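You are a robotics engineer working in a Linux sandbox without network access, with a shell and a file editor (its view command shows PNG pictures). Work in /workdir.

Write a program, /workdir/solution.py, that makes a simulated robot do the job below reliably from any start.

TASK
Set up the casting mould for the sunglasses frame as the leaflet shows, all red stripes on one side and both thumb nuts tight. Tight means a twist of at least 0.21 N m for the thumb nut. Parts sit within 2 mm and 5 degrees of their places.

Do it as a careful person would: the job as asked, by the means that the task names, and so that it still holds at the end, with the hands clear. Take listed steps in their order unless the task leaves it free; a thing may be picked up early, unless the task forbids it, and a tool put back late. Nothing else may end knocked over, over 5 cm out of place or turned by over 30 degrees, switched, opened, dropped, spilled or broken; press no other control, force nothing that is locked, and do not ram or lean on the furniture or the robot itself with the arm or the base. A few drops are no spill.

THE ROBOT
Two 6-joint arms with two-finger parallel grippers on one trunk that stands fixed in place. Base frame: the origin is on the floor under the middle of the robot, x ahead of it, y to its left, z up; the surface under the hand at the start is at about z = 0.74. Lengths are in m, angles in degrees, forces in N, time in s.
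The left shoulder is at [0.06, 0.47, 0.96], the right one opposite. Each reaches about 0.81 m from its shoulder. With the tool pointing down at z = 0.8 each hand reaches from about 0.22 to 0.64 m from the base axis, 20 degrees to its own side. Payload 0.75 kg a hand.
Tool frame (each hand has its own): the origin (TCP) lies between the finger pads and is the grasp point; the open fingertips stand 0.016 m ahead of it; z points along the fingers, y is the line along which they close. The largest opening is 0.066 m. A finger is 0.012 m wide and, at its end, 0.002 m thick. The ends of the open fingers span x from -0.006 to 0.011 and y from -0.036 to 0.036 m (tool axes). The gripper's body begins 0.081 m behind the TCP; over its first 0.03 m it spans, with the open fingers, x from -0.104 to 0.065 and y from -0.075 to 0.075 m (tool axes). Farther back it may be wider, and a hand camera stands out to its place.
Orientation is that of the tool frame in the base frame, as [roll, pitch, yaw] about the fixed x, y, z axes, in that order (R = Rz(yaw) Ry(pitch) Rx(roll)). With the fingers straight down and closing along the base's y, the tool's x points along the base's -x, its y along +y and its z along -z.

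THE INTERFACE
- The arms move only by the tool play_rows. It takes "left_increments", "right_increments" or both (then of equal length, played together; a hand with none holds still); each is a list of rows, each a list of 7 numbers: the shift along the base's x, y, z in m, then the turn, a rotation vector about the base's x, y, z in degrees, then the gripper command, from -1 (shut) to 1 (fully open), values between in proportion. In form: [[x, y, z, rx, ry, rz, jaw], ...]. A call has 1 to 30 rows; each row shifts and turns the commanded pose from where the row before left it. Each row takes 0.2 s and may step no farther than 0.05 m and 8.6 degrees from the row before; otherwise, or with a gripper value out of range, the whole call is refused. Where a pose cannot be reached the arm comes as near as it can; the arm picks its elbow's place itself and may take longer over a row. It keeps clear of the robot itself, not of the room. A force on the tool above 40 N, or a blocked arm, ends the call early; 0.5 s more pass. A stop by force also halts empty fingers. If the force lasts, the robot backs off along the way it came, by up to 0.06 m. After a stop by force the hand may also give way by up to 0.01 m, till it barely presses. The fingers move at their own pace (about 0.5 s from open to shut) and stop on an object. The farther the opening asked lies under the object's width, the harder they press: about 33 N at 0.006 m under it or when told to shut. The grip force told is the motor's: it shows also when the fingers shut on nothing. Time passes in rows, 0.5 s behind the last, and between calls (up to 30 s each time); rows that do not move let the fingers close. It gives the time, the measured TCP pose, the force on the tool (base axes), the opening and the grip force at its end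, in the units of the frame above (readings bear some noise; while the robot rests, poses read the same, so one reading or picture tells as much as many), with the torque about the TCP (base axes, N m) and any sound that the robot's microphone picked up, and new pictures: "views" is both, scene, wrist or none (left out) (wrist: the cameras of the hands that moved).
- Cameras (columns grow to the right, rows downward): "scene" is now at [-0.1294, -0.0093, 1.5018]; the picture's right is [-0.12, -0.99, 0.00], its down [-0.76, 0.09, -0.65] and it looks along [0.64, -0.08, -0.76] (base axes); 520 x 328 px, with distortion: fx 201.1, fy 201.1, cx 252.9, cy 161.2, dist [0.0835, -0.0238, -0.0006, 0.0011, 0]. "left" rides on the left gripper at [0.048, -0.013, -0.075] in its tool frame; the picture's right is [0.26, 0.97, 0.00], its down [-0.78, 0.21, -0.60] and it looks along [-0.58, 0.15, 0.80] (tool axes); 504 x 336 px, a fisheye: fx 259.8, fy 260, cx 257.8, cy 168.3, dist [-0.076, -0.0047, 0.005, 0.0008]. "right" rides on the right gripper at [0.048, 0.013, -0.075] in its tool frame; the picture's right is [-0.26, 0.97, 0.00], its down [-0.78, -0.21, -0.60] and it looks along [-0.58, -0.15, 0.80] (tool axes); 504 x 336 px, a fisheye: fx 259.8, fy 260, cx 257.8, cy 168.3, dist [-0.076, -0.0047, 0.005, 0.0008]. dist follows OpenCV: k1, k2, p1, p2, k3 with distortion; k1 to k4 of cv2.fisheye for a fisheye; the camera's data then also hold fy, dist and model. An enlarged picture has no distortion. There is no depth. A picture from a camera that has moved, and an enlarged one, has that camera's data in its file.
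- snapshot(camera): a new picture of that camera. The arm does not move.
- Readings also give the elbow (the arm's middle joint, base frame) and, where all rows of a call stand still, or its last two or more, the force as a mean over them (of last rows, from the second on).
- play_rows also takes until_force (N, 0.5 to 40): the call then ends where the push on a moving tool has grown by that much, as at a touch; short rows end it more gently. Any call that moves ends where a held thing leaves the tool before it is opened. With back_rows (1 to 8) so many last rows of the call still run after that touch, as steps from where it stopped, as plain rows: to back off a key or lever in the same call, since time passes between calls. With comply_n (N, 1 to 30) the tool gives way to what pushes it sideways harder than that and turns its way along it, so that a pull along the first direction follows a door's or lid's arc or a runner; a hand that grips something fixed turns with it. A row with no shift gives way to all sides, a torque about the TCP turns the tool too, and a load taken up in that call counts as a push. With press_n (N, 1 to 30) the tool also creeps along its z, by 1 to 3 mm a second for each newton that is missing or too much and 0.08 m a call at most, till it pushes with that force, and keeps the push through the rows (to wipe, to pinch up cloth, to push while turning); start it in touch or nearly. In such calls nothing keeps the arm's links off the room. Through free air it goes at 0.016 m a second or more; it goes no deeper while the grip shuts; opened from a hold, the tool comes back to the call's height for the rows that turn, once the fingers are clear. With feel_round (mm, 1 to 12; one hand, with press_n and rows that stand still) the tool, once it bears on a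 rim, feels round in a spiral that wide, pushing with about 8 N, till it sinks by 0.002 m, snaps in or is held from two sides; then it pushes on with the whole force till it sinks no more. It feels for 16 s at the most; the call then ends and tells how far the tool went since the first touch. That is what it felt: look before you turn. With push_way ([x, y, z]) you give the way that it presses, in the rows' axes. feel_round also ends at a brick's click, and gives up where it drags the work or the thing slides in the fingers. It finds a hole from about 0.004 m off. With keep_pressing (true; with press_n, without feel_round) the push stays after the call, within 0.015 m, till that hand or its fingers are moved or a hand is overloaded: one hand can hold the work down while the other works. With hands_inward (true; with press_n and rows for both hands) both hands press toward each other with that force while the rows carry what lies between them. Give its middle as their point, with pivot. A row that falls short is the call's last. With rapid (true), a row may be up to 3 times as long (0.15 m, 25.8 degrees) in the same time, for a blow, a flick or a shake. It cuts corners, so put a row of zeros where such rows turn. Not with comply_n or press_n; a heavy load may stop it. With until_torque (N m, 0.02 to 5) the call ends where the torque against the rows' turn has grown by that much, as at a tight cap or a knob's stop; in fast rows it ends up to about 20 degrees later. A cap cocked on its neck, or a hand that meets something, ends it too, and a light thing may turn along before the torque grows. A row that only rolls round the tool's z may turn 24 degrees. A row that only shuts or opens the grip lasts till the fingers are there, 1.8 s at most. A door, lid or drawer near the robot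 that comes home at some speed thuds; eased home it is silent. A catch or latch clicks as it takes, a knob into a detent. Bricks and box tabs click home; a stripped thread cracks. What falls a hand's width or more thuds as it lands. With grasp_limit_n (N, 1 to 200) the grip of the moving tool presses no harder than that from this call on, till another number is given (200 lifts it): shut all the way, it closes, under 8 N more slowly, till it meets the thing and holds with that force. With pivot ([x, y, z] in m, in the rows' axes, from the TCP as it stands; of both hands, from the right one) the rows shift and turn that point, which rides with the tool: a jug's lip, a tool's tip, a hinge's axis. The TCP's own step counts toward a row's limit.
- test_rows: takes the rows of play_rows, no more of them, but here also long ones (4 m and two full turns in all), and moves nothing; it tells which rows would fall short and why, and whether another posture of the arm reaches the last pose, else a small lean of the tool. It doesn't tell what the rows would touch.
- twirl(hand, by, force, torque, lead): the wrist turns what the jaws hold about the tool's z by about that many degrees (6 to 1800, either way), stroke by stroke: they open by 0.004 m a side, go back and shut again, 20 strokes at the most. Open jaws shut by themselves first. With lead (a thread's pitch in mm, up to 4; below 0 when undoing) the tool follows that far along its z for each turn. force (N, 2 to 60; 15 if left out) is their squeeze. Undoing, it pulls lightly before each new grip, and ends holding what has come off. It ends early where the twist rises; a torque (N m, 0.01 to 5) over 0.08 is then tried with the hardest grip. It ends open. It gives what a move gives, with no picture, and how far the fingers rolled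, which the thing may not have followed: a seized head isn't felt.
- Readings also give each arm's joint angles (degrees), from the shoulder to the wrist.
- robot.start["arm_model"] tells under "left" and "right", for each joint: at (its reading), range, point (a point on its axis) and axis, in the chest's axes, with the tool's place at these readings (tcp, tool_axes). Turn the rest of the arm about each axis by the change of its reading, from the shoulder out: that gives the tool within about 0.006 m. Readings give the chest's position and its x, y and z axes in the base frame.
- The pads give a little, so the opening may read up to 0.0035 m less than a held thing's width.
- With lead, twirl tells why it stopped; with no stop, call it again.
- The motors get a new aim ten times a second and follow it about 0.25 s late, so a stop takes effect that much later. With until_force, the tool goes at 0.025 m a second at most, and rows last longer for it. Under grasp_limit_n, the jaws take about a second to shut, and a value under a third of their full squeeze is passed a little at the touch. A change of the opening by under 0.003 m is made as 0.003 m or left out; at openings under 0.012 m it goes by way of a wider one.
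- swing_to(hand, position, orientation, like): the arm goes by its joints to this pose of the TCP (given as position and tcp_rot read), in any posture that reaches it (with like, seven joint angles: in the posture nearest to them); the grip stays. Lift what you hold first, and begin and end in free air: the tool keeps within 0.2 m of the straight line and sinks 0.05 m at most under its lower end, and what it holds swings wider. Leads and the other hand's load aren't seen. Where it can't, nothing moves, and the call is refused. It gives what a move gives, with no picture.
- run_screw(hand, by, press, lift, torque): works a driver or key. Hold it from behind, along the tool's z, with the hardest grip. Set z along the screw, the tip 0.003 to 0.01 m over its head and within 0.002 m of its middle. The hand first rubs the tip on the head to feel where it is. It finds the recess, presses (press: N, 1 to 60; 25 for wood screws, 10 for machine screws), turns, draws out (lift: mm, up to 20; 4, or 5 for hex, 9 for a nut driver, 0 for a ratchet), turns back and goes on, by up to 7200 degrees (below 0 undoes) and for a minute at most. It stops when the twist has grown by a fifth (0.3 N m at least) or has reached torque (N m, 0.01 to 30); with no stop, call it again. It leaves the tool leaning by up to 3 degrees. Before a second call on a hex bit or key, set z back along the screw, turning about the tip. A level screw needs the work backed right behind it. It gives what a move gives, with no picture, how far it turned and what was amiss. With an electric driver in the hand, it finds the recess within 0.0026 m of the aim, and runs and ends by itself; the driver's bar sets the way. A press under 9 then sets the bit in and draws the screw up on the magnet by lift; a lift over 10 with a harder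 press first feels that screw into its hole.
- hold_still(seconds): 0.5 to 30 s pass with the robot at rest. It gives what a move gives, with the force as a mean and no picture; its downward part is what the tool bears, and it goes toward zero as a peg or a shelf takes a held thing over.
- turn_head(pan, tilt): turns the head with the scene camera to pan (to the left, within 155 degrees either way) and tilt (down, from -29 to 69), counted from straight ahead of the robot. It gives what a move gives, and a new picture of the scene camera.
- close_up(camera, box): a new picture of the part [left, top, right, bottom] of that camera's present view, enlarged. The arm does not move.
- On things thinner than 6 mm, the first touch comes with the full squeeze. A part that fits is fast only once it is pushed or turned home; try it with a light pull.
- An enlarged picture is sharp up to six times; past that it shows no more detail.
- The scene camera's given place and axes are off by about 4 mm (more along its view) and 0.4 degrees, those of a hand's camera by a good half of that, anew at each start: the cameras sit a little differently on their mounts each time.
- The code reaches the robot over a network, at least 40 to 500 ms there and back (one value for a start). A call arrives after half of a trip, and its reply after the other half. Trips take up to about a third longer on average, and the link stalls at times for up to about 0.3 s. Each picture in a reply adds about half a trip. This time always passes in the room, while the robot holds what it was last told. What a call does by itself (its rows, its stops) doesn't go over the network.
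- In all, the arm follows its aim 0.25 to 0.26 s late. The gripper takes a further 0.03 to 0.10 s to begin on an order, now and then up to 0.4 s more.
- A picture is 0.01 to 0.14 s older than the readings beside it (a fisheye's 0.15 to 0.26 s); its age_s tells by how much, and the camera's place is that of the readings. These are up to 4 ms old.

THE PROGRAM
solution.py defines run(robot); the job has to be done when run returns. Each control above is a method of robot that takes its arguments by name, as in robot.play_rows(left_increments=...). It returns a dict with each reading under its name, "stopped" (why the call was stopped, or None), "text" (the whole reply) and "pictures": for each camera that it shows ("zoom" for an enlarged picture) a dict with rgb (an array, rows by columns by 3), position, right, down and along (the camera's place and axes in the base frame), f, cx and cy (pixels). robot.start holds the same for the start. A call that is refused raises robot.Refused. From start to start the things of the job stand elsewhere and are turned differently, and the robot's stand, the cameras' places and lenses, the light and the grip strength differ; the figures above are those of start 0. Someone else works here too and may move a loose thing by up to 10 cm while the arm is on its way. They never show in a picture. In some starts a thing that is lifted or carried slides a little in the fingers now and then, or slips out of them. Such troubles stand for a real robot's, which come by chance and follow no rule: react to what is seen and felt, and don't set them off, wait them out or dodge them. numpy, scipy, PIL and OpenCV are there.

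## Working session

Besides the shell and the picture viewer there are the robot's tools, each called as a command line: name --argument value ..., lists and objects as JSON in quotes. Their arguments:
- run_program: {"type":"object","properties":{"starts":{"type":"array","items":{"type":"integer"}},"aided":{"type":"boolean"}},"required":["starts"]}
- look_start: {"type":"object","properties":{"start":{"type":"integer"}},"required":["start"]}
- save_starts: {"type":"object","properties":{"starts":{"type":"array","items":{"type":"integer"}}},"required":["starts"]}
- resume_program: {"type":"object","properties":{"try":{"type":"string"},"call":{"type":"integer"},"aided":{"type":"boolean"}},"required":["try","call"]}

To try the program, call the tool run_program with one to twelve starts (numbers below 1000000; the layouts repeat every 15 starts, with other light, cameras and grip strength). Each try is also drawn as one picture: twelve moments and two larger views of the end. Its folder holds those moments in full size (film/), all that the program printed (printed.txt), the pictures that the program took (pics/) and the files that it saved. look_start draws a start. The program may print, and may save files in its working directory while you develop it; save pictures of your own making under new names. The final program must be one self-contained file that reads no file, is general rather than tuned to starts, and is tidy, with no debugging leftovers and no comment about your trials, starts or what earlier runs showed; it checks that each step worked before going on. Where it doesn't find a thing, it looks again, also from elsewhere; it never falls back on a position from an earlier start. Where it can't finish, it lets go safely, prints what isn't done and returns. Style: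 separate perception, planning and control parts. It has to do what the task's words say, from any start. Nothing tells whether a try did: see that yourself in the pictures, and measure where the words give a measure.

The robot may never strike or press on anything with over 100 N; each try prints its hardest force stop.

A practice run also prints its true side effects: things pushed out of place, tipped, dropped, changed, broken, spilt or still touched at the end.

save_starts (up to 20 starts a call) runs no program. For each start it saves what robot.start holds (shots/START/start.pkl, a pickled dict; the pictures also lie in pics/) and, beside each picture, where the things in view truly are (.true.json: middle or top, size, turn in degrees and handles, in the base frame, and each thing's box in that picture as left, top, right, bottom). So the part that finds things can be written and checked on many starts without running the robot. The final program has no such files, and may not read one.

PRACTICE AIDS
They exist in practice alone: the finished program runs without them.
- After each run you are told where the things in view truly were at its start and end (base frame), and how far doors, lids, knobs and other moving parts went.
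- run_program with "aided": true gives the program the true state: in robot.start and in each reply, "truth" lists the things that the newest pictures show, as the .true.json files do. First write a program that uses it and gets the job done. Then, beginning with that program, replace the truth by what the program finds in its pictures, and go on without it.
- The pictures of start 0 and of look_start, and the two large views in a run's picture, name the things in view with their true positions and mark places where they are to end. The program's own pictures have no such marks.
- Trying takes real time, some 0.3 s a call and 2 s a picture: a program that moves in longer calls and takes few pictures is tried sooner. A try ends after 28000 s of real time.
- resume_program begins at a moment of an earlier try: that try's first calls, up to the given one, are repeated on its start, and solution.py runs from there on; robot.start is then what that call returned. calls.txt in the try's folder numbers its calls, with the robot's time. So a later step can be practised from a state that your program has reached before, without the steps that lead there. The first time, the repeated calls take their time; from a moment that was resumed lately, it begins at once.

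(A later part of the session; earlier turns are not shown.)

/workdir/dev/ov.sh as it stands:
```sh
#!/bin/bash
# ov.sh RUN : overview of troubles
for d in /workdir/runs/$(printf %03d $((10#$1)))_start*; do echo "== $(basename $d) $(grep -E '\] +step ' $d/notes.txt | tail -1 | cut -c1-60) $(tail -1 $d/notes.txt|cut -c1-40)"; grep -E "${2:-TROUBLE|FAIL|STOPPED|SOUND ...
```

run_program --starts '[115,117,118,106,108,111]'

```text
start 115: the program ran to its end; ended at 1009 s after 520 calls; force stops 0; side effects: none; picture: runs/035_start115/film.png
truly, at the start (base frame, m): cavity plate middle [0.362, 0.192, 0.766], turned -69.0 degrees; cover plate middle [0.453, 0.226, 0.765], turned -69.0 degrees; clamp bar middle [0.528, 0.254, 0.763], turned -69.0 degrees; blue lens core middle [0.365, -0.472, 0.763], turned -145.0 degrees; yellow lens core middle [0.39, -0.323, 0.763], turned -173.0 degrees; nose core middle [0.357, -0.375, 0.763], turned -90.0 degrees; hinge insert middle [0.414, -0.273, 0.756], turned -90.0 degrees; guide pin middle [0.472, -0.244, 0.751], turned 59.0 degrees; thick washer middle [0.471, -0.283, 0.761], turned -90.0 degrees; vent riser middle [0.583, -0.329, 0.762], turned 85.0 degrees; hinge insert middle [0.436, -0.509, 0.751], turned -174.0 degrees; guide pin middle [0.363, -0.244, 0.751], turned -15.0 degrees; core pin middle [0.414, -0.478, 0.759], turned -90.0 degrees; thick washer middle [0.471, -0.339, 0.761], turned -90.0 degrees; vent riser middle [0.517, -0.509, 0.762], turned 80.0 degrees; pouring funnel middle [0.596, -0.285, 0.752], turned 152.0 degrees
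truly, at the end (base frame, m): cavity plate middle [0.401, -0.094, 0.761], turned -92.0 degrees; cover plate middle [0.453, 0.226, 0.765], turned -69.0 degrees; clamp bar middle [0.528, 0.254, 0.763], turned -69.0 degrees; blue lens core middle [0.402, -0.06, 0.769], turned -91.0 degrees; yellow lens core middle [0.4, -0.129, 0.769], turned -92.0 degrees; nose core middle [0.392, -0.091, 0.771], turned -91.0 degrees; hinge insert middle [0.415, -0.027, 0.769], turned 88.0 degrees; guide pin middle [0.472, -0.244, 0.751], turned 59.0 degrees; core pin middle [0.4, -0.129, 0.76], turned -50.0 degrees; thick washer middle [0.471, -0.283, 0.761], turned -90.0 degrees; vent riser middle [0.583, -0.329, 0.762], turned 85.0 degrees; hinge insert middle [0.41, -0.162, 0.77], turned 89.0 degrees; guide pin middle [0.363, -0.244, 0.751], turned -15.0 degrees; core pin middle [0.402, -0.059, 0.76], turned 92.0 degrees; thick washer middle [0.471, -0.339, 0.761], turned -90.0 degrees; vent riser middle [0.517, -0.509, 0.762], turned 80.0 degrees
Setback: the core pin does not go into its place.
Setback: the yellow lens core does not go into its place.
Setback: the nose core is not to be seen in its place.
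Setback: no hand can bring the nose core to its place.
Setback: no hand can bring the nose core to its place.
Setback: no hand can bring the nose core to its place.
Setback: no hand can bring the nose core to its place.
Setback: no hand can bring the nose core to its place.
Setback: no hand can bring the nose core to its place.
Setback: no hand can bring the nose core to its place.
Setback: no hand can bring the nose core to its place.
Setback: no hand can bring the nose core to its place.
Setback: no hand can bring the nose core to its place.
Setback: no hand can bring the nose core to its place.

start 117: the program ran to its end; ended at 2934 s after 1438 calls; force stops 0; side effects: none; picture: runs/035_start117/film.png
truly, at the start (base frame, m): cavity plate middle [0.504, 0.232, 0.766], turned -101.0 degrees; cover plate middle [0.599, 0.212, 0.765], turned -101.0 degrees; clamp bar middle [0.678, 0.197, 0.763], turned -101.0 degrees; blue lens core middle [0.457, -0.449, 0.763], turned -90.0 degrees; yellow lens core middle [0.462, -0.315, 0.763], turned -176.0 degrees; nose core middle [0.501, -0.228, 0.75], turned 140.0 degrees; guide pin middle [0.414, -0.487, 0.751], turned 29.0 degrees; core pin middle [0.514, -0.437, 0.759], turned -90.0 degrees; thick washer middle [0.571, -0.283, 0.761], turned -90.0 degrees; vent riser middle [0.637, -0.297, 0.767], turned -90.0 degrees; guide pin middle [0.514, -0.396, 0.756], turned -90.0 degrees; core pin middle [0.514, -0.478, 0.759], turned -90.0 degrees; thick washer middle [0.571, -0.339, 0.761], turned -90.0 degrees; vent riser middle [0.681, -0.499, 0.762], turned 101.0 degrees; pouring funnel middle [0.557, -0.524, 0.752], turned -6.0 degrees; thumb nut middle [0.633, -0.456, 0.759], turned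 -110.0 degrees
truly, at the end (base frame, m): cavity plate middle [0.397, -0.087, 0.761], turned -92.0 degrees; cover plate middle [0.397, -0.087, 0.774], turned -92.0 degrees; clamp bar middle [0.397, -0.087, 0.784], turned -92.0 degrees; blue lens core middle [0.398, -0.053, 0.769], turned -92.0 degrees; yellow lens core middle [0.395, -0.121, 0.769], turned -93.0 degrees; nose core middle [0.387, -0.087, 0.769], turned 88.0 degrees; vent riser middle [0.383, -0.018, 0.795], turned -63.0 degrees; hinge insert middle [0.41, -0.02, 0.769], turned -92.0 degrees; guide pin middle [0.42, -0.006, 0.769], turned 167.0 degrees; thick washer middle [0.401, 0.01, 0.79], turned 24.0 degrees; vent riser middle [0.377, -0.154, 0.795], turned 22.0 degrees; pouring funnel middle [0.415, -0.088, 0.795], turned 57.0 degrees; thumb nut middle [0.401, 0.01, 0.8], turned -24.0 degrees; thumb nut middle [0.393, -0.184, 0.8], turned -23.0 degrees; right mould parts board middle [0.548, -0.376, 0.751], turned -90.0 degrees

start 118: the program ran to its end; ended at 3113 s after 1356 calls; force stops 0; side effects: none; picture: runs/035_start118/film.png
truly, at the start (base frame, m): cavity plate middle [0.425, 0.246, 0.766], turned -93.0 degrees; cover plate middle [0.522, 0.241, 0.765], turned -93.0 degrees; clamp bar middle [0.602, 0.237, 0.763], turned -93.0 degrees; blue lens core middle [0.358, -0.368, 0.763], turned -117.0 degrees; yellow lens core middle [0.386, -0.212, 0.763], turned -1.0 degrees; nose core middle [0.456, -0.174, 0.75], turned -169.0 degrees; hinge insert middle [0.443, -0.224, 0.756], turned -90.0 degrees; core pin middle [0.628, -0.233, 0.754], turned -71.0 degrees; thick washer middle [0.5, -0.234, 0.761], turned -90.0 degrees; vent riser middle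 [0.527, -0.477, 0.746], turned -4.0 degrees; guide pin middle [0.442, -0.347, 0.756], turned -90.0 degrees; core pin middle [0.441, -0.429, 0.759], turned -90.0 degrees; thick washer middle [0.499, -0.29, 0.761], turned -90.0 degrees; vent riser middle [0.63, -0.443, 0.762], turned -38.0 degrees; pouring funnel middle [0.565, -0.326, 0.767], turned -90.0 degrees; thumb nut middle [0.55, -0.445, 0.759], turned -87.0 degrees
truly, at the end (base frame, m): cavity plate middle [0.392, -0.05, 0.761], turned -94.0 degrees; cover plate middle [0.392, -0.05, 0.774], turned -94.0 degrees; clamp bar middle [0.392, -0.049, 0.784], turned -94.0 degrees; blue lens core middle [0.394, -0.016, 0.769], turned -94.0 degrees; yellow lens core middle [0.39, -0.084, 0.769], turned -94.0 degrees; nose core middle [0.383, -0.049, 0.769], turned 86.0 degrees; thick washer middle [0.399, 0.048, 0.79], turned 91.0 degrees; vent riser middle [0.371, -0.117, 0.795], turned 138.0 degrees; hinge insert middle [0.408, 0.017, 0.769], turned 86.0 degrees; thick washer middle [0.385, -0.146, 0.79], turned -133.0 degrees; vent riser middle [0.38, 0.019, 0.795], turned 7.0 degrees; pouring funnel middle [0.41, -0.051, 0.795], turned -149.0 degrees; thumb nut middle [0.385, -0.146, 0.8], turned -122.0 degrees; thumb nut middle [0.399, 0.048, 0.8], turned 113.0 degrees; right mould parts board middle [0.478, -0.325, 0.751], turned -90.0 degrees; left mould parts board middle [0.51, 0.241, 0.749], turned -93.0 degrees
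Setback: the guide pin does not go into its place.
Setback: the thumb nut does not go into its place.
Setback: the riser does not go into its place.

start 106: the program ran to its end; ended at 2785 s after 1324 calls; force stops 0; side effects: none; picture: runs/035_start106/film.png
truly, at the start (base frame, m): cavity plate middle [0.354, 0.198, 0.766], turned -97.0 degrees; cover plate middle [0.45, 0.187, 0.765], turned -97.0 degrees; clamp bar middle [0.53, 0.178, 0.763], turned -97.0 degrees; blue lens core middle [0.423, -0.496, 0.763], turned -104.0 degrees; yellow lens core middle [0.343, -0.264, 0.763], turned -126.0 degrees; nose core middle [0.33, -0.366, 0.763], turned 4.0 degrees; hinge insert middle [0.435, -0.231, 0.745], turned 38.0 degrees; core pin middle [0.478, -0.506, 0.751], turned 45.0 degrees; thick washer middle [0.471, -0.283, 0.761], turned -90.0 degrees; vent riser middle [0.537, -0.297, 0.767], turned -90.0 degrees; hinge insert middle [0.402, -0.242, 0.751], turned -98.0 degrees; guide pin middle [0.414, -0.396, 0.756], turned -90.0 degrees; core pin middle [0.378, -0.506, 0.752], turned 75.0 degrees; thick washer middle [0.471, -0.339, 0.761], turned -90.0 degrees; vent riser middle [0.583, -0.452, 0.762], turned -39.0 degrees; pouring funnel middle [0.583, -0.336, 0.762], turned -70.0 degrees
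truly, at the end (base frame, m): cavity plate middle [0.38, -0.094, 0.761], turned -93.0 degrees; cover plate middle [0.38, -0.094, 0.774], turned -93.0 degrees; clamp bar middle [0.38, -0.094, 0.784], turned -93.0 degrees; blue lens core middle [0.382, -0.06, 0.769], turned -93.0 degrees; yellow lens core middle [0.378, -0.128, 0.769], turned -93.0 degrees; nose core middle [0.371, -0.093, 0.769], turned -94.0 degrees; thick washer middle [0.386, 0.003, 0.79], turned 27.0 degrees; vent riser middle [0.359, -0.161, 0.795], turned 172.0 degrees; hinge insert middle [0.394, -0.027, 0.769], turned -93.0 degrees; vent riser middle [0.367, -0.025, 0.795], turned -116.0 degrees; pouring funnel middle [0.398, -0.095, 0.795], turned 140.0 degrees; thumb nut middle [0.386, 0.003, 0.8], turned 94.0 degrees; thumb nut middle [0.375, -0.19, 0.8], turned 0.0 degrees; right mould parts board middle [0.449, -0.375, 0.751], turned -90.0 degrees; left mould parts board middle [0.438, 0.188, 0.749], turned -97.0 degrees
Setback: the guide pin does not go into its place.
Setback: the guide pin does not go into its place.

start 108: the program ran to its end; ended at 1726 s after 752 calls; force stops 0; side effects: none; picture: runs/035_start108/film.png
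truly, at the start (base frame, m): cavity plate middle [0.506, 0.233, 0.766], turned -91.0 degrees; cover plate middle [0.603, 0.232, 0.765], turned -91.0 degrees; clamp bar middle [0.683, 0.231, 0.763], turned -91.0 degrees; blue lens core middle [0.474, -0.376, 0.763], turned 35.0 degrees; yellow lens core middle [0.462, -0.251, 0.763], turned -90.0 degrees; nose core middle [0.498, -0.409, 0.763], turned -137.0 degrees; thick washer middle [0.576, -0.233, 0.761], turned -90.0 degrees; vent riser middle [0.696, -0.193, 0.762], turned -26.0 degrees; thick washer middle [0.576, -0.289, 0.761], turned -90.0 degrees; vent riser middle [0.553, -0.457, 0.762], turned -153.0 degrees; pouring funnel middle [0.642, -0.325, 0.767], turned -90.0 degrees; thumb nut middle [0.554, -0.35, 0.759], turned 36.0 degrees; thumb nut middle [0.599, -0.436, 0.759], turned -11.0 degrees; bolster plate middle [0.629, -0.045, 0.775], turned -90.0 degrees; right mould parts board middle [0.554, -0.325, 0.751], turned -90.0 degrees; left mould parts board middle [0.591, 0.232, 0.749], turned -91.0 degrees
truly, at the end (base frame, m): cavity plate middle [0.473, -0.043, 0.761], turned -91.0 degrees; cover plate middle [0.603, 0.232, 0.765], turned -91.0 degrees; clamp bar middle [0.683, 0.231, 0.763], turned -91.0 degrees; blue lens core middle [0.474, -0.01, 0.769], turned -91.0 degrees; yellow lens core middle [0.472, -0.077, 0.769], turned -92.0 degrees; nose core middle [0.464, -0.041, 0.771], turned -88.0 degrees; hinge insert middle [0.483, -0.111, 0.769], turned 89.0 degrees; guide pin middle [0.585, -0.193, 0.751], turned 141.0 degrees; core pin middle [0.473, -0.079, 0.76], turned 145.0 degrees; thick washer middle [0.575, -0.233, 0.761], turned -90.0 degrees; vent riser middle [0.696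, -0.193, 0.762], turned -26.0 degrees; hinge insert middle [0.485, 0.024, 0.769], turned 88.0 degrees; core pin middle [0.474, -0.009, 0.76], turned -125.0 degrees; vent riser middle [0.553, -0.457, 0.762], turned -153.0 degrees; pouring funnel middle [0.642, -0.325, 0.767], turned -90.0 degrees; thumb nut middle [0.554, -0.35, 0.759], turned 36.0 degrees
Setback: the core pin does not go into its place.
Setback: the yellow lens core is not where it was.
Setback: the right arm was stopped: stopped in row 8 (right hand): the held thing left the tool; the commanded pose is now the measured one.
Setback: the yellow lens core does not go into its place.
Setback: the hinge insert does not sit right.
Setback: the hinge insert does not sit right.
Setback: the hinge insert is not where it was.
Setback: the nose core is not to be seen in its place.
Setback: no hand can bring the nose core to its place.
Setback: no hand can bring the nose core to its place.
Setback: no hand can bring the nose core to its place.
Setback: no hand can bring the nose core to its place.
Setback: no hand can bring the nose core to its place.
Setback: no hand can bring the nose core to its place.
Setback: no hand can bring the nose core to its place.
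Setback: no hand can bring the nose core to its place.
Setback: no hand can bring the nose core to its place.
Setback: no hand can bring the nose core to its place.
Setback: no hand can bring the nose core to its place.

start 111: the program ran to its end; ended at 2900 s after 1382 calls; force stops 0; side effects: none; picture: runs/035_start111/film.png
truly, at the start (base frame, m): cavity plate middle [0.369, 0.177, 0.766], turned -66.0 degrees; cover plate middle [0.457, 0.217, 0.765], turned -66.0 degrees; clamp bar middle [0.53, 0.249, 0.763], turned -66.0 degrees; blue lens core middle [0.378, -0.372, 0.763], turned -143.0 degrees; yellow lens core middle [0.352, -0.266, 0.763], turned -141.0 degrees; nose core middle [0.55, -0.42, 0.763], turned 111.0 degrees; hinge insert middle [0.414, -0.273, 0.756], turned -90.0 degrees; thick washer middle [0.471, -0.283, 0.761], turned -90.0 degrees; vent riser middle [0.508, -0.23, 0.754], turned -162.0 degrees; hinge insert middle [0.315, -0.353, 0.751], turned 174.0 degrees; core pin middle [0.326, -0.506, 0.751], turned 135.0 degrees; thick washer middle [0.471, -0.339, 0.761], turned -90.0 degrees; vent riser middle [0.537, -0.453, 0.767], turned -90.0 degrees; pouring funnel middle [0.605, -0.349, 0.752], turned 95.0 degrees; thumb nut middle [0.416, -0.478, 0.759], turned 26.0 degrees; thumb nut middle [0.584, -0.476, 0.752], turned 109.0 degrees
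truly, at the end (base frame, m): cavity plate middle [0.375, -0.105, 0.761], turned -93.0 degrees; cover plate middle [0.375, -0.105, 0.774], turned -93.0 degrees; clamp bar middle [0.375, -0.105, 0.784], turned -93.0 degrees; blue lens core middle [0.377, -0.071, 0.769], turned -93.0 degrees; yellow lens core middle [0.374, -0.139, 0.769], turned -93.0 degrees; nose core middle [0.366, -0.105, 0.769], turned -93.0 degrees; hinge insert middle [0.39, -0.038, 0.769], turned 87.0 degrees; thick washer middle [0.381, -0.008, 0.79], turned 94.0 degrees; vent riser middle [0.354, -0.172, 0.795], turned -119.0 degrees; guide pin middle [0.399, -0.024, 0.769], turned 33.0 degrees; thick washer middle [0.37, -0.202, 0.79], turned -87.0 degrees; vent riser middle [0.361, -0.036, 0.795], turned -120.0 degrees; pouring funnel middle [0.393, -0.106, 0.795], turned 3.0 degrees; thumb nut middle [0.381, -0.008, 0.8], turned 151.0 degrees; thumb nut middle [0.37, -0.202, 0.8], turned 17.0 degrees; right mould parts board middle [0.449, -0.375, 0.751], turned -90.0 degrees
Setback: the hinge insert does not go into its place.
Setback: the thumb nut is not where it was.
Setback: the riser does not go into its place.
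```

```bash
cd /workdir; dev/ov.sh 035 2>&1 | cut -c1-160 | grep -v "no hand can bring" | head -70
```

```text
== 035_start106 [1274|2684|3961|262]   step  18 riser [1324|2785|4094|277] end RSS 563
84 aside hinge insert right cost 1.64 w6 final True lean 0>0 q [62. 46. 77. 0. 58. 59.] end [281. -20. 745.]
97 aside hinge insert right cost 1.35 w6 final True lean 89>1 q [ 55. 33. 105. 0. 45. -8.] end [ 287. -150. 745.]
541 TROUBLE the guide pin does not go into its place
561 TROUBLE the guide pin does not go into its place
972 STOPPED play_rows stopped in row 8 (right hand): the torque grew by the amount asked; the commanded pose is now the measured one
1166 STOPPED play_rows stopped in row 9 (right hand): the torque grew by the amount asked; the commanded pose is now the measured one
1324 DONE
== 035_start108 [747|1712|1600|179]   step  7 nose core [752|1725|1607|180] end RSS 561
209 TROUBLE the core pin does not go into its place
334 TROUBLE the yellow lens core is not where it was
366 STOPPED play_rows stopped in row 8 (right hand): the held thing left the tool; the commanded pose is now the measured one
366 TROUBLE the right arm was stopped: stopped in row 8 (right hand): the held thing left the tool; the commanded pose is now the measured one
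416 TROUBLE the yellow lens core does not go into its place
490 TROUBLE the hinge insert does not sit right
526 TROUBLE the hinge insert does not sit right
562 TROUBLE the hinge insert is not where it was
713 TROUBLE the nose core is not to be seen in its place
749 FAILED the nose core does not get to its place
752 NOT DONE [7, 8, 9, 10, 11, 12, 13, 14, 15, 16, 17, 18]
== 035_start111 [1334|2800|4498|233]   step  18 riser [1382|2900|4661|243] end RSS 560
85 aside riser right cost 1.30 w12 final True lean 3>55 q [ -7. 52. 80. -17. 102. -20.] end [ 380. -575. 740.]
99 aside riser right cost 1.09 w12 final True lean 55>55 q [ -7. 53. 79. -17. 102. -20.] end [ 380. -575. 740.]
410 TROUBLE the hinge insert does not go into its place
771 TROUBLE the thumb nut is not where it was
965 STOPPED play_rows stopped in row 8 (left hand): the torque grew by the amount asked; the commanded pose is now the measured one
1164 STOPPED play_rows stopped in row 10 (right hand): the torque grew by the amount asked; the commanded pose is now the measured one
1307 TROUBLE the riser does not go into its place
1382 DONE
== 035_start115 [515|998|1079|143]   step  7 nose core [520|1009|1086|145] end RSS 557
188 TROUBLE the core pin does not go into its place
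324 TROUBLE the yellow lens core does not go into its place
480 TROUBLE the nose core is not to be seen in its place
517 FAILED the nose core does not get to its place
520 NOT DONE [7, 8, 9, 10, 11, 12, 13, 14, 15, 16, 17, 18]
== 035_start117 [1394|2847|4495|230]   step  18 riser [1438|2934|4622|241] end RSS 555
84 aside nose core right cost 1.63 w18 final True lean 0>0 q [ 32. 31. 108. 3. 41. 31.] end [ 379. -250. 750.]
97 aside nose core right cost 1.36 w18 final True lean 90>3 q [ 34. 30. 110. -0. 38. -45.] end [ 388. -261. 750.]
907 STOPPED play_rows stopped in row 8 (left hand): the torque grew by the amount asked; the commanded pose is now the measured one
1022 STOPPED play_rows stopped in row 29 (left hand): the torque grew by the amount asked; the commanded pose is now the measured one
1176 STOPPED play_rows stopped in row 10 (right hand): the torque grew by the amount asked; the commanded pose is now the measured one
1268 STOPPED play_rows stopped in row 15 (right hand): the torque grew by the amount asked; the commanded pose is now the measured one
1438 DONE
== 035_start118 [1290|2946|4785|223]   step  18 riser [1356|3113|5033|242] end RSS 562
84 aside nose core right cost 1.65 w18 final True lean 10>10 q [-10. 21. 129. 1. 41. 4.] end [ 345. -514. 750.]
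97 aside nose core right cost 1.36 w18 final True lean 100>10 q [ -8. 21. 129. -1. 41. 8.] end [ 345. -514. 750.]
566 TROUBLE the guide pin does not go into its place
943 STOPPED play_rows stopped in row 11 (left hand): the torque grew by the amount asked; the commanded pose is now the measured one
1016 TROUBLE the thumb nut does not go into its place
1165 STOPPED play_rows stopped in row 13 (right hand): the torque grew by the amount asked; the commanded pose is now the measured one
1323 TROUBLE the riser does not go into its place
1356 DONE
```

```bash
cd /workdir && grep -n "nose" runs/035_start115/notes.txt | cut -c1-200 | head -20; echo; grep -n "nose" runs/035_start108/notes.txt | cut -c1-200 | head -20
```

```text
2:[85|147|292|69]   found  cavit[370 193 766]1.0 cover[452 225 766]1.0 clamp[527 254 764]1.0 blue [ 367 -472  763]1.0 yello[ 391 -323  763]1.0 funne[ 597 -284  753]0.3 nose [ 358 -375  763]-1.0 thumb[
341:[434|841|936|116]   step  7 nose core
343:[434|841|936|116]   plan nose core right cost 0.60 w20 final True lean 0>0 q [ 48.  42.  78.   1.  59. -37.] end [393. -93. 758.]
353:[447|866|952|117]   carry  7 nose core
354:[447|866|952|117]   replan nose core right cost 0.64 w20 final True lean 0>0 q [ 48.  42.  78.   1.  59. -37.] end [393. -93. 758.]
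377:[471|911|1013|119]   seat nose core side 0.7 high -1.0..-0.9 lean 0.2 sup 0.35 n 263 2
380:[474|915|1017|120]   seat nose core side 0.9 high 1.2..1.5 lean 1.0 sup 0.29 n 545 4
383:[477|920|1021|121]   seat nose core side 0.7 high -0.9..-0.7 lean 0.6 sup 0.28 n 798 6
386:[480|926|1026|122]   seat nose core side 0.9 high -0.9..-0.5 lean 1.3 sup 0.28 n 1065 8
387:[480|926|1026|122]   TROUBLE  the nose core is not to be seen in its place
388:[480|926|1026|122]   step  7 nose core
390:[497|961|1050|128]   TROUBLE  no hand can bring the nose core to its place
391:[497|961|1050|128]   step  7 nose core
393:[499|969|1054|130]   TROUBLE  no hand can bring the nose core to its place
394:[499|969|1054|130]   step  7 nose core
396:[501|972|1057|131]   TROUBLE  no hand can bring the nose core to its place
397:[501|972|1057|131]   step  7 nose core
399:[503|976|1060|133]   TROUBLE  no hand can bring the nose core to its place
400:[503|976|1060|133]   step  7 nose core
402:[505|979|1063|134]   TROUBLE  no hand can bring the nose core to its place

2:[84|166|324|83]   found  cavit[506 236 766]1.0 cover[603 235 766]1.0 clamp[684 235 763]1.0 blue [ 476 -374  763]1.0 yello[ 464 -250  763]1.0 funne[ 644 -323  768]1.0 nose [ 500 -408  763]1.0 thumb[ 
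487:[667|1534|1455|153]   step  7 nose core
489:[667|1534|1455|153]   plan nose core right cost 0.72 w20 final True lean 10>10 q [ 44.  55.  54.   8.  65. -51.] end [465. -42. 758.]
500:[681|1565|1472|154]   carry  7 nose core
501:[681|1565|1472|154]   replan nose core right cost 0.74 w20 final True lean 6>6 q [ 45.  58.  48.   5.  70. -48.] end [465. -42. 758.]
523:[704|1616|1532|157]   seat nose core side 0.7 high -4.9..-4.5 lean 1.2 sup 0.34 n 251 2
526:[707|1621|1536|158]   seat nose core side 1.9 high -2.8..-0.6 lean 5.4 sup 0.33 n 521 4
529:[710|1627|1541|159]   seat nose core side 5.8 high 0.2..4.2 lean 12.0 sup 0.43 n 827 6
532:[713|1633|1545|160]   seat nose core side 1.0 high -2.7..-2.1 lean 1.8 sup 0.29 n 1038 8
533:[713|1633|1545|160]   TROUBLE  the nose core is not to be seen in its place
534:[713|1633|1545|160]   step  7 nose core
536:[729|1672|1569|165]   TROUBLE  no hand can bring the nose core to its place
537:[729|1672|1569|165]   step  7 nose core
539:[731|1680|1573|166]   TROUBLE  no hand can bring the nose core to its place
540:[731|1680|1573|166]   step  7 nose core
542:[733|1684|1576|168]   TROUBLE  no hand can bring the nose core to its place
543:[733|1684|1576|168]   step  7 nose core
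545:[735|1688|1579|169]   TROUBLE  no hand can bring the nose core to its place
546:[735|1688|1579|169]   step  7 nose core
548:[737|1692|1582|170]   TROUBLE  no hand can bring the nose core to its place
```

```bash
cd /workdir && sed -n 341,392p runs/035_start115/notes.txt | cut -c1-190; echo; sed -n 487,536p runs/035_start108/notes.txt | cut -c1-190; cat dev/mt.py
```

```text
[434|841|936|116]   step  7 nose core
[434|841|936|116] STATE 434
[434|841|936|116]   plan nose core right cost 0.60 w20 final True lean 0>0 q [ 48.  42.  78.   1.  59. -37.] end [393. -93. 758.]
[438|850|941|116]      fit pinch mm [-0.05  0.37 -0.33] deg [ 0.32 -0.15 -0.68] sup 0.75 n 365
[440|855|943|116]        nudge z45.9 err [-0.55 -0.36  0.05] [ 0.21 -0.39 -0.03] dq [-0.27  2.05  0.09] F [-4. -1.  4.] w25.7
[441|857|944|116]        nudge z34.9 err [ 0.29  0.01 -0.44] [ 0.16 -0.17  0.1 ] dq [ 0.06  2.16 -0.09] F [-2. -2.  5.] w25.7
[442|859|945|116]        nudge z29.4 err [-0.45  0.26 -0.04] [0.08 0.04 0.11] dq [0.05 0.89 0.07] F [ 0. -0.  6.] w25.7
[443|860|945|116]        nudge z26.9 err [-1.34  0.32 -0.33] [0.   0.24 0.12] dq [0.02 0.48 0.06] F [-4. -1.  5.] w25.7
[443|860|945|116]   pinch  [-1.37 -0.09 -0.33] [0.   0.24 0.12]
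[447|866|951|116]      fit check_hold mm [-0.92  0.17 -0.42] deg [ 0.07 -0.03  0.13] sup 0.79 n 309
[447|866|951|116]      fit check_hold mm [-0.92  0.18 -0.42] deg [ 0.07 -0.04  0.13] sup 0.79 n 309
[447|866|952|117]      fit check_hold mm [-0.92  0.18 -0.42] deg [-0.17 -0.04  0.02] sup 0.79 n 309
[447|866|952|117]   carry  7 nose core
[447|866|952|117]   replan nose core right cost 0.64 w20 final True lean 0>0 q [ 48.  42.  78.   1.  59. -37.] end [393. -93. 758.]
[450|874|957|117]        nudge z43.0 err [-0.18 -1.42 -1.19] [-0.06 -0.32  0.13] dq [-0.08  1.52  0.03] F [-9. -9.  3.] w18.8
[452|874|958|117]      fit check_hold mm [ 0.03 -0.02  0.03] deg [0.01 0.06 0.  ] sup 0.76 n 308
[452|874|958|117]      fit check_hold mm [ 0.03 -0.02  0.03] deg [0.01 0.06 0.  ] sup 0.76 n 308
[452|874|959|118]      fit sight_mould mm [-0.02  0.45 -0.27] deg [-0.24 -0.17 -0.14] sup 0.70 n 1531
[453|877|961|118]        nudge z36.4 err [0.1  0.05 1.18] [ 0.23 -0.02  0.13] dq [ 0.17  0.5  -0.04] F [-2. -4.  5.] w18.8
[454|878|962|118]        nudge z31.9 err [0.36 0.32 0.29] [ 0.13 -0.01  0.14] dq [ 0.05  0.63 -0.04] F [-4. -4.  4.] w18.8
[455|879|962|118]        nudge z31.9 err [0.36 0.32 0.19] [ 0.13 -0.01  0.14] dq [0.   0.01 0.  ] F [0. 0. 1.] w18.8
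[456|880|963|118]        nudge z31.9 err [ 0.22  0.33 -0.01] [ 0.14 -0.02 -0.26] dq [-0.   -0.01  0.06] F [-2. -3.  2.] w18.8
[456|880|963|118]   near  [-0.1   0.38  3.49] [ 0.14 -0.02 -0.26]
[457|882|964|118]        nudge z24.4 err [-1.2  -0.45  0.42] [-0.45  0.14 -0.06] dq [ 0.04  0.84 -0.07] F [-2. -4.  4.] w18.8
[457|882|964|118]   sink  [-0.46 -1.2   6.42] [-0.45  0.14 -0.06]
[458|884|967|118]        nudge z17.8 err [-0.98 -0.3   5.1 ] [-0.45  0.14 -0.05] dq [0.   0.17 0.09] F [-8. -9. 10.] w18.8
[458|884|967|118]   sink  [-0.43 -0.93  4.52] [-0.45  0.14 -0.05]
[459|888|974|118]   bear  0.7 3 [ 0.42 -0.38  4.42] [-0.54  0.25 -0.06]
[460|892|982|118]   bear  1.3 3 [-0.42 -1.24  4.43] [-0.83  0.37  0.13]
[461|896|989|118]   bear  0.7 7 [-0.67 -1.45  4.42] [-0.83  0.47  0.13]
[462|898|992|118]   centre  [-0.41 -1.23  4.41] [-0.71  0.66 -0.07]
[463|900|995|118]   centre  [-0.58 -1.37  4.43] [-0.91  0.57 -0.17]
[464|901|999|118]   centre  [-0.68 -1.47  4.43] [-0.92  0.57 -0.07]
[465|903|1002|118]   centre  [-0.68 -1.47  4.43] [-0.92  0.57 -0.07]
[471|911|1013|119]      fit sight_mould mm [-0.3  -1.13 -0.17] deg [ 0.04 -0.32  0.03] sup 0.70 n 2692
[471|911|1013|119]      fit measure mm [-0.05 -0.54 -0.97] deg [-0.07  0.23  0.97] sup 0.35 n 263
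[471|911|1013|119]   seat nose core side 0.7 high -1.0..-0.9 lean 0.2 sup 0.35 n 263 2
[474|915|1016|120]      fit sight_mould mm [ 0.19  0.37 -0.87] deg [-0.06 -0.48  0.08] sup 0.73 n 3282
[474|915|1017|120]      fit measure mm [ 0.07 -0.54  1.36] deg [-0.11  0.98  1.03] sup 0.29 n 545
[474|915|1017|120]   seat nose core side 0.9 high 1.2..1.5 lean 1.0 sup 0.29 n 545 4
[477|920|1021|121]      fit sight_mould mm [ 0.56 -0.49 -0.57] deg [ 0.29 -0.07  0.07] sup 0.66 n 2782
[477|920|1021|121]      fit measure mm [-0.06 -0.52 -0.77] deg [-0.01 -0.61  0.89] sup 0.28 n 798
[477|920|1021|121]   seat nose core side 0.7 high -0.9..-0.7 lean 0.6 sup 0.28 n 798 6
[480|926|1025|122]      fit sight_mould mm [-0.92  0.49 -0.  ] deg [-0.14 -0.73 -0.23] sup 0.72 n 2657
[480|926|1026|122]      fit measure mm [-0.61 -0.56 -0.74] deg [-0.14  1.28  0.71] sup 0.28 n 1065
[480|926|1026|122]   seat nose core side 0.9 high -0.9..-0.5 lean 1.3 sup 0.28 n 1065 8
[480|926|1026|122]   TROUBLE  the nose core is not to be seen in its place
[480|926|1026|122]   step  7 nose core
[480|926|1026|122] STATE 480
[497|961|1050|128]   TROUBLE  no hand can bring the nose core to its place
[497|961|1050|128]   step  7 nose core
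[497|961|1050|128] STATE 497

[667|1534|1455|153]   step  7 nose core
[667|1534|1455|153] STATE 667
[667|1534|1455|153]   plan nose core right cost 0.72 w20 final True lean 10>10 q [ 44.  55.  54.   8.  65. -51.] end [465. -42. 758.]
[671|1545|1460|154]      fit pinch mm [-0.53  0.24  0.13] deg [ 0.25 -0.32 -0.51] sup 0.79 n 365
[673|1552|1462|154]        nudge z46.1 err [ 0.45  0.5  -0.26] [-0.12 -0.02  0.2 ] dq [0.16 1.78 0.04] F [-8. -1.  2.] w26.1
[674|1554|1463|154]        nudge z35.1 err [-0.76 -0.94  0.11] [ 0.15  0.68 -0.17] dq [-0.34  1.48 -0.08] F [-7. -0.  4.] w26.1
[675|1556|1464|154]        nudge z35.1 err [-0.51 -0.47  0.01] [ 0.08  0.61 -0.19] dq [ 0.1   0.01 -0.  ] F [-8. -1.  2.] w26.1
[676|1558|1465|154]        nudge z29.6 err [ 0.02 -0.32  0.31] [0.01 0.54 0.09] dq [ 0.04  0.73 -0.03] F [-3. -0.  6.] w26.1
[677|1559|1465|154]        nudge z27.1 err [-1.26 -0.04 -0.5 ] [-0.07  0.89  0.23] dq [0.05 0.42 0.01] F [-7. -2.  5.] w26.1
[677|1559|1465|154]   pinch  [-1.25 -0.14 -0.5 ] [-0.07  0.89  0.23]
[681|1565|1472|154]      fit check_hold mm [ 1.48 -0.12 -0.13] deg [-0.02 -3.03 -0.18] sup 0.66 n 329
[681|1565|1472|154]      fit check_hold mm [ 1.49 -0.12 -0.14] deg [-0.02 -3.04 -0.18] sup 0.66 n 329
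[681|1565|1472|154]      fit check_hold mm [ 1.49 -0.12 -0.13] deg [-0.51 -3.03 -0.32] sup 0.66 n 329
[681|1565|1472|154]   carry  7 nose core
[681|1565|1472|154]   replan nose core right cost 0.74 w20 final True lean 6>6 q [ 45.  58.  48.   5.  70. -48.] end [465. -42. 758.]
[684|1576|1479|154]        nudge z43.0 err [-0.66  0.57 -0.12] [ 0.07 -0.06  0.07] dq [0.03 0.74 0.  ] F [-14. -14.   2.] w18.7
[686|1576|1480|155]      fit check_hold mm [ 0.02 -0.01  0.04] deg [-0.01  0.02  0.02] sup 0.74 n 322
[686|1576|1481|155]      fit check_hold mm [ 0.02 -0.01  0.04] deg [-0.    0.02  0.02] sup 0.74 n 322
[686|1576|1481|155]      fit sight_mould mm [-0.49 -0.23  0.73] deg [-0.05 -0.34 -0.11] sup 0.68 n 1464
[687|1580|1483|155]        nudge z37.2 err [2.8  1.3  4.18] [ 0.38 -0.28 -0.21] dq [ 0.22  0.3  -0.28] F [1. 1. 4.] w18.7
[688|1582|1485|155]        nudge z32.7 err [-0.88 -1.2   0.58] [-0.33  0.2  -0.15] dq [-0.19  0.49  0.57] F [-4. -4.  4.] w18.7
[689|1584|1486|155]        nudge z32.7 err [-0.67 -0.28  0.38] [-0.33  0.2   0.05] dq [ 0.09  0.1  -0.15] F [-3. -4.  3.] w18.7
[690|1585|1487|155]        nudge z32.7 err [-0.38 -0.14  0.38] [-0.33  0.2   0.05] dq [ 0.01  0.09 -0.17] F [-17. -16.   1.] w18.7
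[691|1587|1488|155]        nudge z32.7 err [0.17 1.56 0.46] [0.07 0.41 0.07] dq [ 0.    0.01 -0.02] F [-5. -6.  2.] w18.7
[692|1588|1489|155]        nudge z32.7 err [-0.39  0.43 -1.03] [-0.13  0.21  0.05] dq [-0.   -0.07  0.42] F [6. 4. 2.] w18.7
[693|1589|1490|156]        nudge z32.7 err [-0.39  0.43 -1.13] [-0.13  0.21  0.05] dq [0.   0.01 0.  ] F [-17. -17.   0.] w18.7
[693|1589|1490|156]   near  [-0.58  0.03  2.37] [-0.13  0.21  0.05]
[694|1591|1491|156]        nudge z25.2 err [-0.06 -0.88 -1.12] [-0.32 -0.1   0.12] dq [0.01 0.61 0.26] F [-13. -12.   2.] w18.7
[694|1591|1491|156]   sink  [ 0.58 -0.66  4.88] [-0.32 -0.1   0.12]
[695|1594|1495|156]        nudge z18.2 err [ 3.53 -0.27  5.48] [ 0.18 -0.28  0.  ] dq [-0.05  0.54 -0.95] F [-15. -15.   6.] w18.7
[695|1594|1495|156]   sink  [2.68 2.3  4.48] [ 0.18 -0.28  0.  ]
[696|1598|1504|156]   bear  0.7 3 [-0.3  -0.78  4.48] [-0.54  0.49  0.08]
[697|1602|1513|156]   bear  1.3 3 [-0.35 -0.79  4.57] [-0.54  0.59 -0.01]
[698|1606|1522|156]   bear  0.7 7 [-0.25 -0.54  4.38] [-0.64  0.59 -0.01]
[704|1616|1532|156]      fit sight_mould mm [0.5  0.35 0.42] deg [ 0.14 -0.35  0.01] sup 0.71 n 2422
[704|1616|1532|157]      fit measure mm [-0.17 -0.19 -4.69] deg [ 1.22 -0.13 -0.33] sup 0.34 n 251
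[704|1616|1532|157]   seat nose core side 0.7 high -4.9..-4.5 lean 1.2 sup 0.34 n 251 2
[707|1621|1536|157]      fit sight_mould mm [-0.44 -0.03  0.51] deg [-0.04 -0.74 -0.09] sup 0.71 n 3271
[707|1621|1536|158]      fit measure mm [-0.29  0.26 -1.5 ] deg [ 4.18  3.49 -1.41] sup 0.33 n 521
[707|1621|1536|158]   seat nose core side 1.9 high -2.8..-0.6 lean 5.4 sup 0.33 n 521 4
[710|1627|1540|159]      fit sight_mould mm [0.01 0.27 0.73] deg [-0.17 -0.67  0.12] sup 0.67 n 2652
[710|1627|1541|159]      fit measure mm [-0.83 -0.09  2.36] deg [ -0.51 -12.09   1.78] sup 0.43 n 827
[710|1627|1541|159]   seat nose core side 5.8 high 0.2..4.2 lean 12.0 sup 0.43 n 827 6
[713|1633|1545|160]      fit sight_mould mm [0.02 0.25 0.59] deg [-0.52 -0.79 -0.09] sup 0.73 n 3176
[713|1633|1545|160]      fit measure mm [-0.14 -0.44 -2.36] deg [0.71 1.66 0.5 ] sup 0.29 n 1038
[713|1633|1545|160]   seat nose core side 1.0 high -2.7..-2.1 lean 1.8 sup 0.29 n 1038 8
[713|1633|1545|160]   TROUBLE  the nose core is not to be seen in its place
[713|1633|1545|160]   step  7 nose core
[713|1633|1545|160] STATE 713
[729|1672|1569|165]   TROUBLE  no hand can bring the nose core to its place
import sys,cv2,numpy as np,glob
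# mt.py RUN START call:name ... -> v/a.png (first 504 px of each dbg picture, or all with +)
run,st=int(sys.argv[1]),sys.argv[2];ims=[]
for a in sys.argv[3:]:
    s=st
    if '/' in a: s,a=a.split('/')
    c,n=(a.rstrip('+').split(':')+[''])[:2]
    f=sorted(glob.glob('/workdir/runs/%03d_start%s/dbg_%04d_%s*.jpg'%(run,s,int(c),n)))[0];im=cv2.imread(f)
    for k in range(im.shape[1]//504 if a.endswith('+') else 1):
        t=cv2.resize(im[:,504*k:504*k+504],(400,400),interpolation=cv2.INTER_AREA);cv2.putText(t,s+'/'+a,(5,15),0,.5,(0,255,255),1);ims.append(t)
n=min(len(ims),3)
while len(ims)%n: ims.append(ims[0]*0)
cv2.imwrite('/workdir/v/a.png',np.vstack([np.hstack(ims[i:i+n]) for i in range(0,len(ims),n)]))
```

```bash
cd /workdir && python3 dev/mt.py 35 115 438:pinch 447:check 452:check 471:measure 474:measure 477:measure 108/671:pinch 108/686:check 108/704:measure 108/707:measure 108/710:measure 108/713:measure
```

```text
(no output)
```

View /workdir/v/a.png

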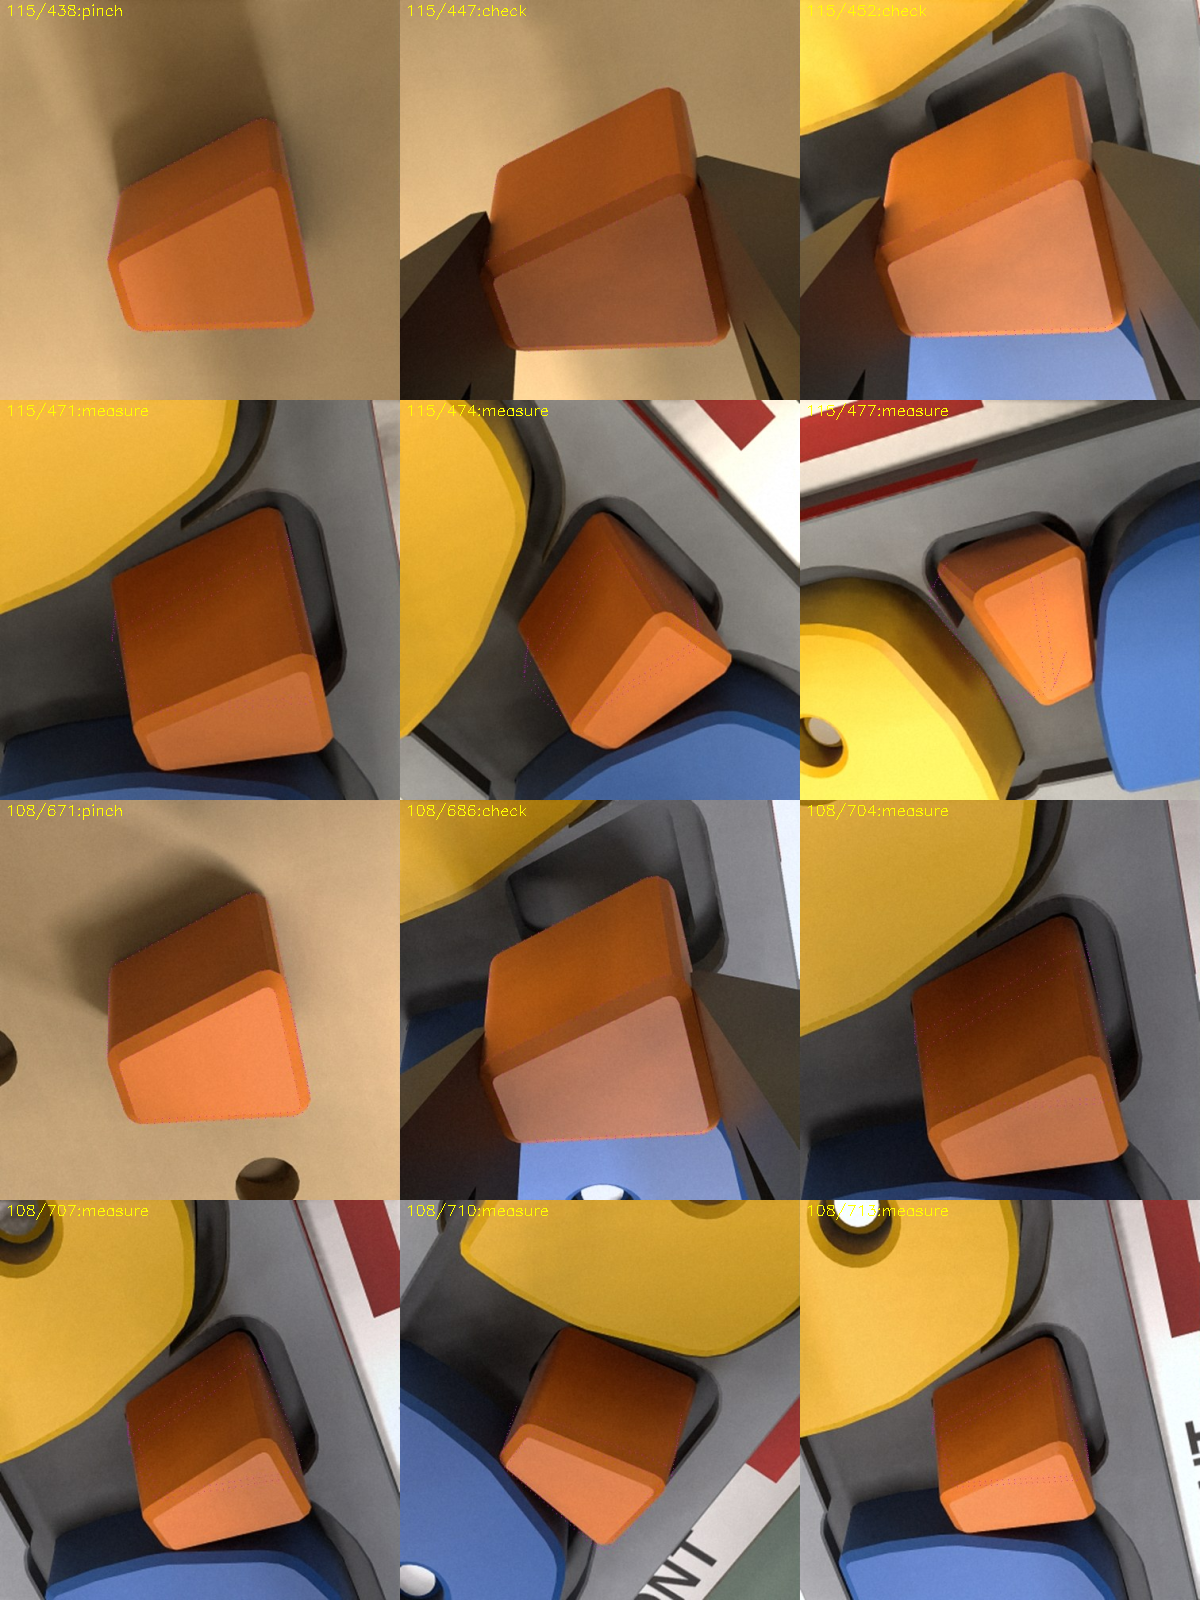

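```bash
cd /workdir && cat dev/ins.py; for r in 029 030 031 032 034 035; do python3 dev/ins.py nose $r 2>&1 | cut -c1-230; done
```

```text
import re,sys,numpy as np,glob
# statistics of insertions: errors in radial/tangential frame
np.set_printoptions(precision=1,suppress=True,linewidth=200)
rows=[]
for run in sys.argv[2:]:
  for d in sorted(glob.glob('/workdir/runs/%03d_start*'%int(run))):
    cur=None
    for l in open(d+'/notes.txt'):
        m=re.search(r'\[(\d+).*\] +replan (.*?) (left|right) cost.*? w(\d+) final True lean \d+>(\d+) q \[(.*?)\]',l)
        if m: cur=dict(st=d.split('start')[1],n=int(m.group(1)),name=m.group(2),side=m.group(3),w=int(m.group(4)),lean=int(m.group(5)),q=np.array(m.group(6).split(),float),ev=[]);rows.append(cur);continue
        m=re.search(r'\] +(near|sink|bear|home|centre|peck) .*?\[(.*?)\]',l)
        if m and cur:
            e=np.array(m.group(2).split(),float);a=np.radians(cur['q'][0]);cur['ev'].append((m.group(1),np.array([e[0]*np.cos(a)+e[1]*np.sin(a),-e[0]*np.sin(a)+e[1]*np.cos(a),e[2]])))
        if cur and 'TROUBLE' in l: cur['bad']=l.split('TROUBLE')[1].strip()[-22:];cur=None
        if cur and re.search(r'\] +step',l): cur=None
for r in rows:
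    if re.search(sys.argv[1],r['name']) and r['ev']:
        ev=r['ev'];near=ev[0][1];s=ev[1][1];h=[e for k,e in ev if k=='home'];nb=sum(k=='bear' for k,e in ev)
        print('%2s %4d %s %s w%d l%2d q2 %2.0f near %s sink %s bears %d home %s %s'%(r['st'],r['n'],r['name'][:5],r['side'][0],r['w'],r['lean'],r['q'][2],near[:2],s,nb,h[0] if h else '',r.get('bad','')))
ENT=dict(core=8,guid=10,hing=5,rise=7,funn=7,nose=10,blue=16,yell=16,cavi=56,cove=42,clam=30,wash=22,thum=8+7.5*0)
if sys.argv[1]=='LEVELS':
  import collections
  D=collections.defaultdict(list)
  for r in rows:
    if not r['ev']: continue
    e=ENT[r['name'][:4]];seq=[]
    for k,v in r['ev'][1:]:
        if k not in('sink','bear'): break
        seq.append('%s%.1f'%('' if k=='bear' else '/',e-v[2]))
        if e-v[2]>2.2: break
    if len(seq)>1: D[r['name'][:4]].append(' '.join(seq))
    else: D[r['name'][:4]].append('ok')
  for k,v in D.items(): print(k,v.count('ok'),'ok |',' | '.join(x for x in v if x!='ok'))
11  499 nose  r w20 l 5 q2 78 near [-0.4 -0. ] sink [ 0.3 -0.5  7.2] bears 1 home [ 0.  -0.3 -0. ] 
14  427 nose  r w20 l 0 q2 64 near [ 0.3 -0. ] sink [-0.7  1.   7.3] bears 0 home [ 0.3 -0.4 -0.2] 
 6  471 nose  r w20 l 1 q2 77 near [-1.3  0.4] sink [-2.7 -0.4  6.6] bears 1 home [-0.5 -0.5  0.1] 
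 8  531 nose  r w20 l 5 q2 69 near [0.4 0. ] sink [-2.3  0.1  5. ] bears 0 home [-0.2 -0.   0.8] 
10  505 nose  r w20 l 1 q2 78 near [-0. -0.] sink [0.6 0.7 7.5] bears 3 home  
13  898 nose  r w20 l 0 q2 61 near [-0.3  0.1] sink [0.4 0.1 7.1] bears 1 home [0.9 0.2 0.1] 
16  476 nose  r w20 l 1 q2 80 near [-0.1 -0.4] sink [-1.1  0.2  5.1] bears 0 home [0.4 0.3 0.1] 
18  429 nose  r w20 l 5 q2 51 near [-0.9  0. ] sink [-0.7  0.1  8.2] bears 5 home [1.8 0.1 2. ] 
 2  415 nose  r w20 l 0 q2 63 near [ 1. -0.] sink [-1.8 -0.1  5.6] bears 0 home [-0.1 -0.5  0.2] 
 9  569 nose  r w20 l 0 q2 67 near [-0.5 -0.3] sink [1.6 0.2 6.8] bears 0 home [ 0.7 -0.3  0.3] 
 0  522 nose  r w20 l 5 q2 61 near [ 1.1 -0.4] sink [-0.3 -0.2  7. ] bears 0 home [ 0.3 -0.  -0.3] 
12  561 nose  r w20 l 0 q2 74 near [0.4 0.2] sink [-0.8  0.3  5.3] bears 1 home [ 0.2  0.5 -0.3] 
 4  440 nose  r w20 l 0 q2 64 near [ 0.3 -0.1] sink [-1.7 -0.3  3.9] bears 0 home [-1.1 -0.1 -0.1] 
 5  504 nose  r w20 l 0 q2 64 near [0. 0.] sink [ 0.3 -0.2  8.4] bears 2 home [-1.6 -0.2 -0.2] 
 7  470 nose  r w20 l 0 q2 64 near [-0.2 -0.1] sink [ 0.8 -0.1  6.2] bears 1 home [ 0.5 -0.4 -0.2] 
 9  497 nose  r w20 l 0 q2 66 near [ 0.3 -0. ] sink [0.8 0.3 7.7] bears 0 home [ 0.4 -0.2  0.1] 
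21  442 nose  r w20 l 0 q2 78 near [-0.1  1. ] sink [0.1 0.1 6.5] bears 1 home [ 0.3  0.4 -0.7] 
23  479 nose  r w20 l 0 q2 66 near [0.2 0.2] sink [-1.7 -0.6  4.7] bears 0 home [ 0.1 -0.2  0.2] 
26  520 nose  r w20 l 1 q2 74 near [-0.6  0.4] sink [-1.7 -0.8  6.3] bears 1 home [ 0.4  0.2 -0.1] 
29  431 nose  r w20 l 0 q2 63 near [-0.3  0.1] sink [-0.6 -0.   3.9] bears 0 home [-0.4 -0.1 -0.1] 
33  459 nose  r w20 l 5 q2 51 near [-0.2  0. ] sink [-1.6 -0.9  5.2] bears 0 home [ 0.7 -0.1  0.3] 
46  483 nose  r w20 l 0 q2 80 near [0.3 0. ] sink [-1.4  0.1  6.5] bears 2 home [-0.  -0.5 -0.2] 
105  506 nose  r w20 l 5 q2 58 near [-0.1 -0. ] sink [0.3 0.  7.3] bears 1 home [-1.  -0.1 -0.2] 
107  501 nose  r w20 l 0 q2 65 near [ 0.8 -0.7] sink [2.3 1.1 9.9] bears 3 home [0.1 0.4 1.9] 
109  508 nose  r w20 l 1 q2 64 near [ 0.8 -0.6] sink [ 1.1 -0.6  6.6] bears 3 home [ 0.2 -0.1 -0.2] 
110  480 nose  r w20 l 1 q2 65 near [0.4 0.4] sink [ 0.2 -0.1  7.3] bears 1 home [ 0.3 -0.6 -0.3] 
112  516 nose  r w20 l 1 q2 62 near [ 0.3 -0. ] sink [-1.2  0.4  5.7] bears 0 home [-0.5 -0.2  0.1] 
114  488 nose  r w20 l 0 q2 64 near [-0.3 -0.2] sink [-0.2  1.1  8.1] bears 1 home [-0.3 -0.2  0. ] 
106  499 nose  r w20 l 0 q2 80 near [0.2 0.2] sink [-0.3 -1.1  6.3] bears 0 home [ 0.  -0.5 -0.1] 
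108  681 nose  r w20 l 6 q2 48 near [-0.4  0.4] sink [-0.1 -0.9  4.9] bears 3 home  o be seen in its place
111  493 nose  r w20 l 0 q2 78 near [-1.3 -0.7] sink [-0.8 -0.2  5.8] bears 0 home [0.4 0.1 0.3] 
115  447 nose  r w20 l 0 q2 78 near [0.2 0.3] sink [-1.2 -0.5  6.4] bears 3 home  o be seen in its place
117  558 nose  r w20 l 1 q2 73 near [-0.1  0.2] sink [-0.9 -0.6  6.7] bears 0 home [-0.2 -0.5  0.4] 
118  473 nose  r w20 l 5 q2 69 near [-0.  -0.2] sink [0.6 0.3 7.8] bears 0 home [0.6 0.6 0. ] 
```

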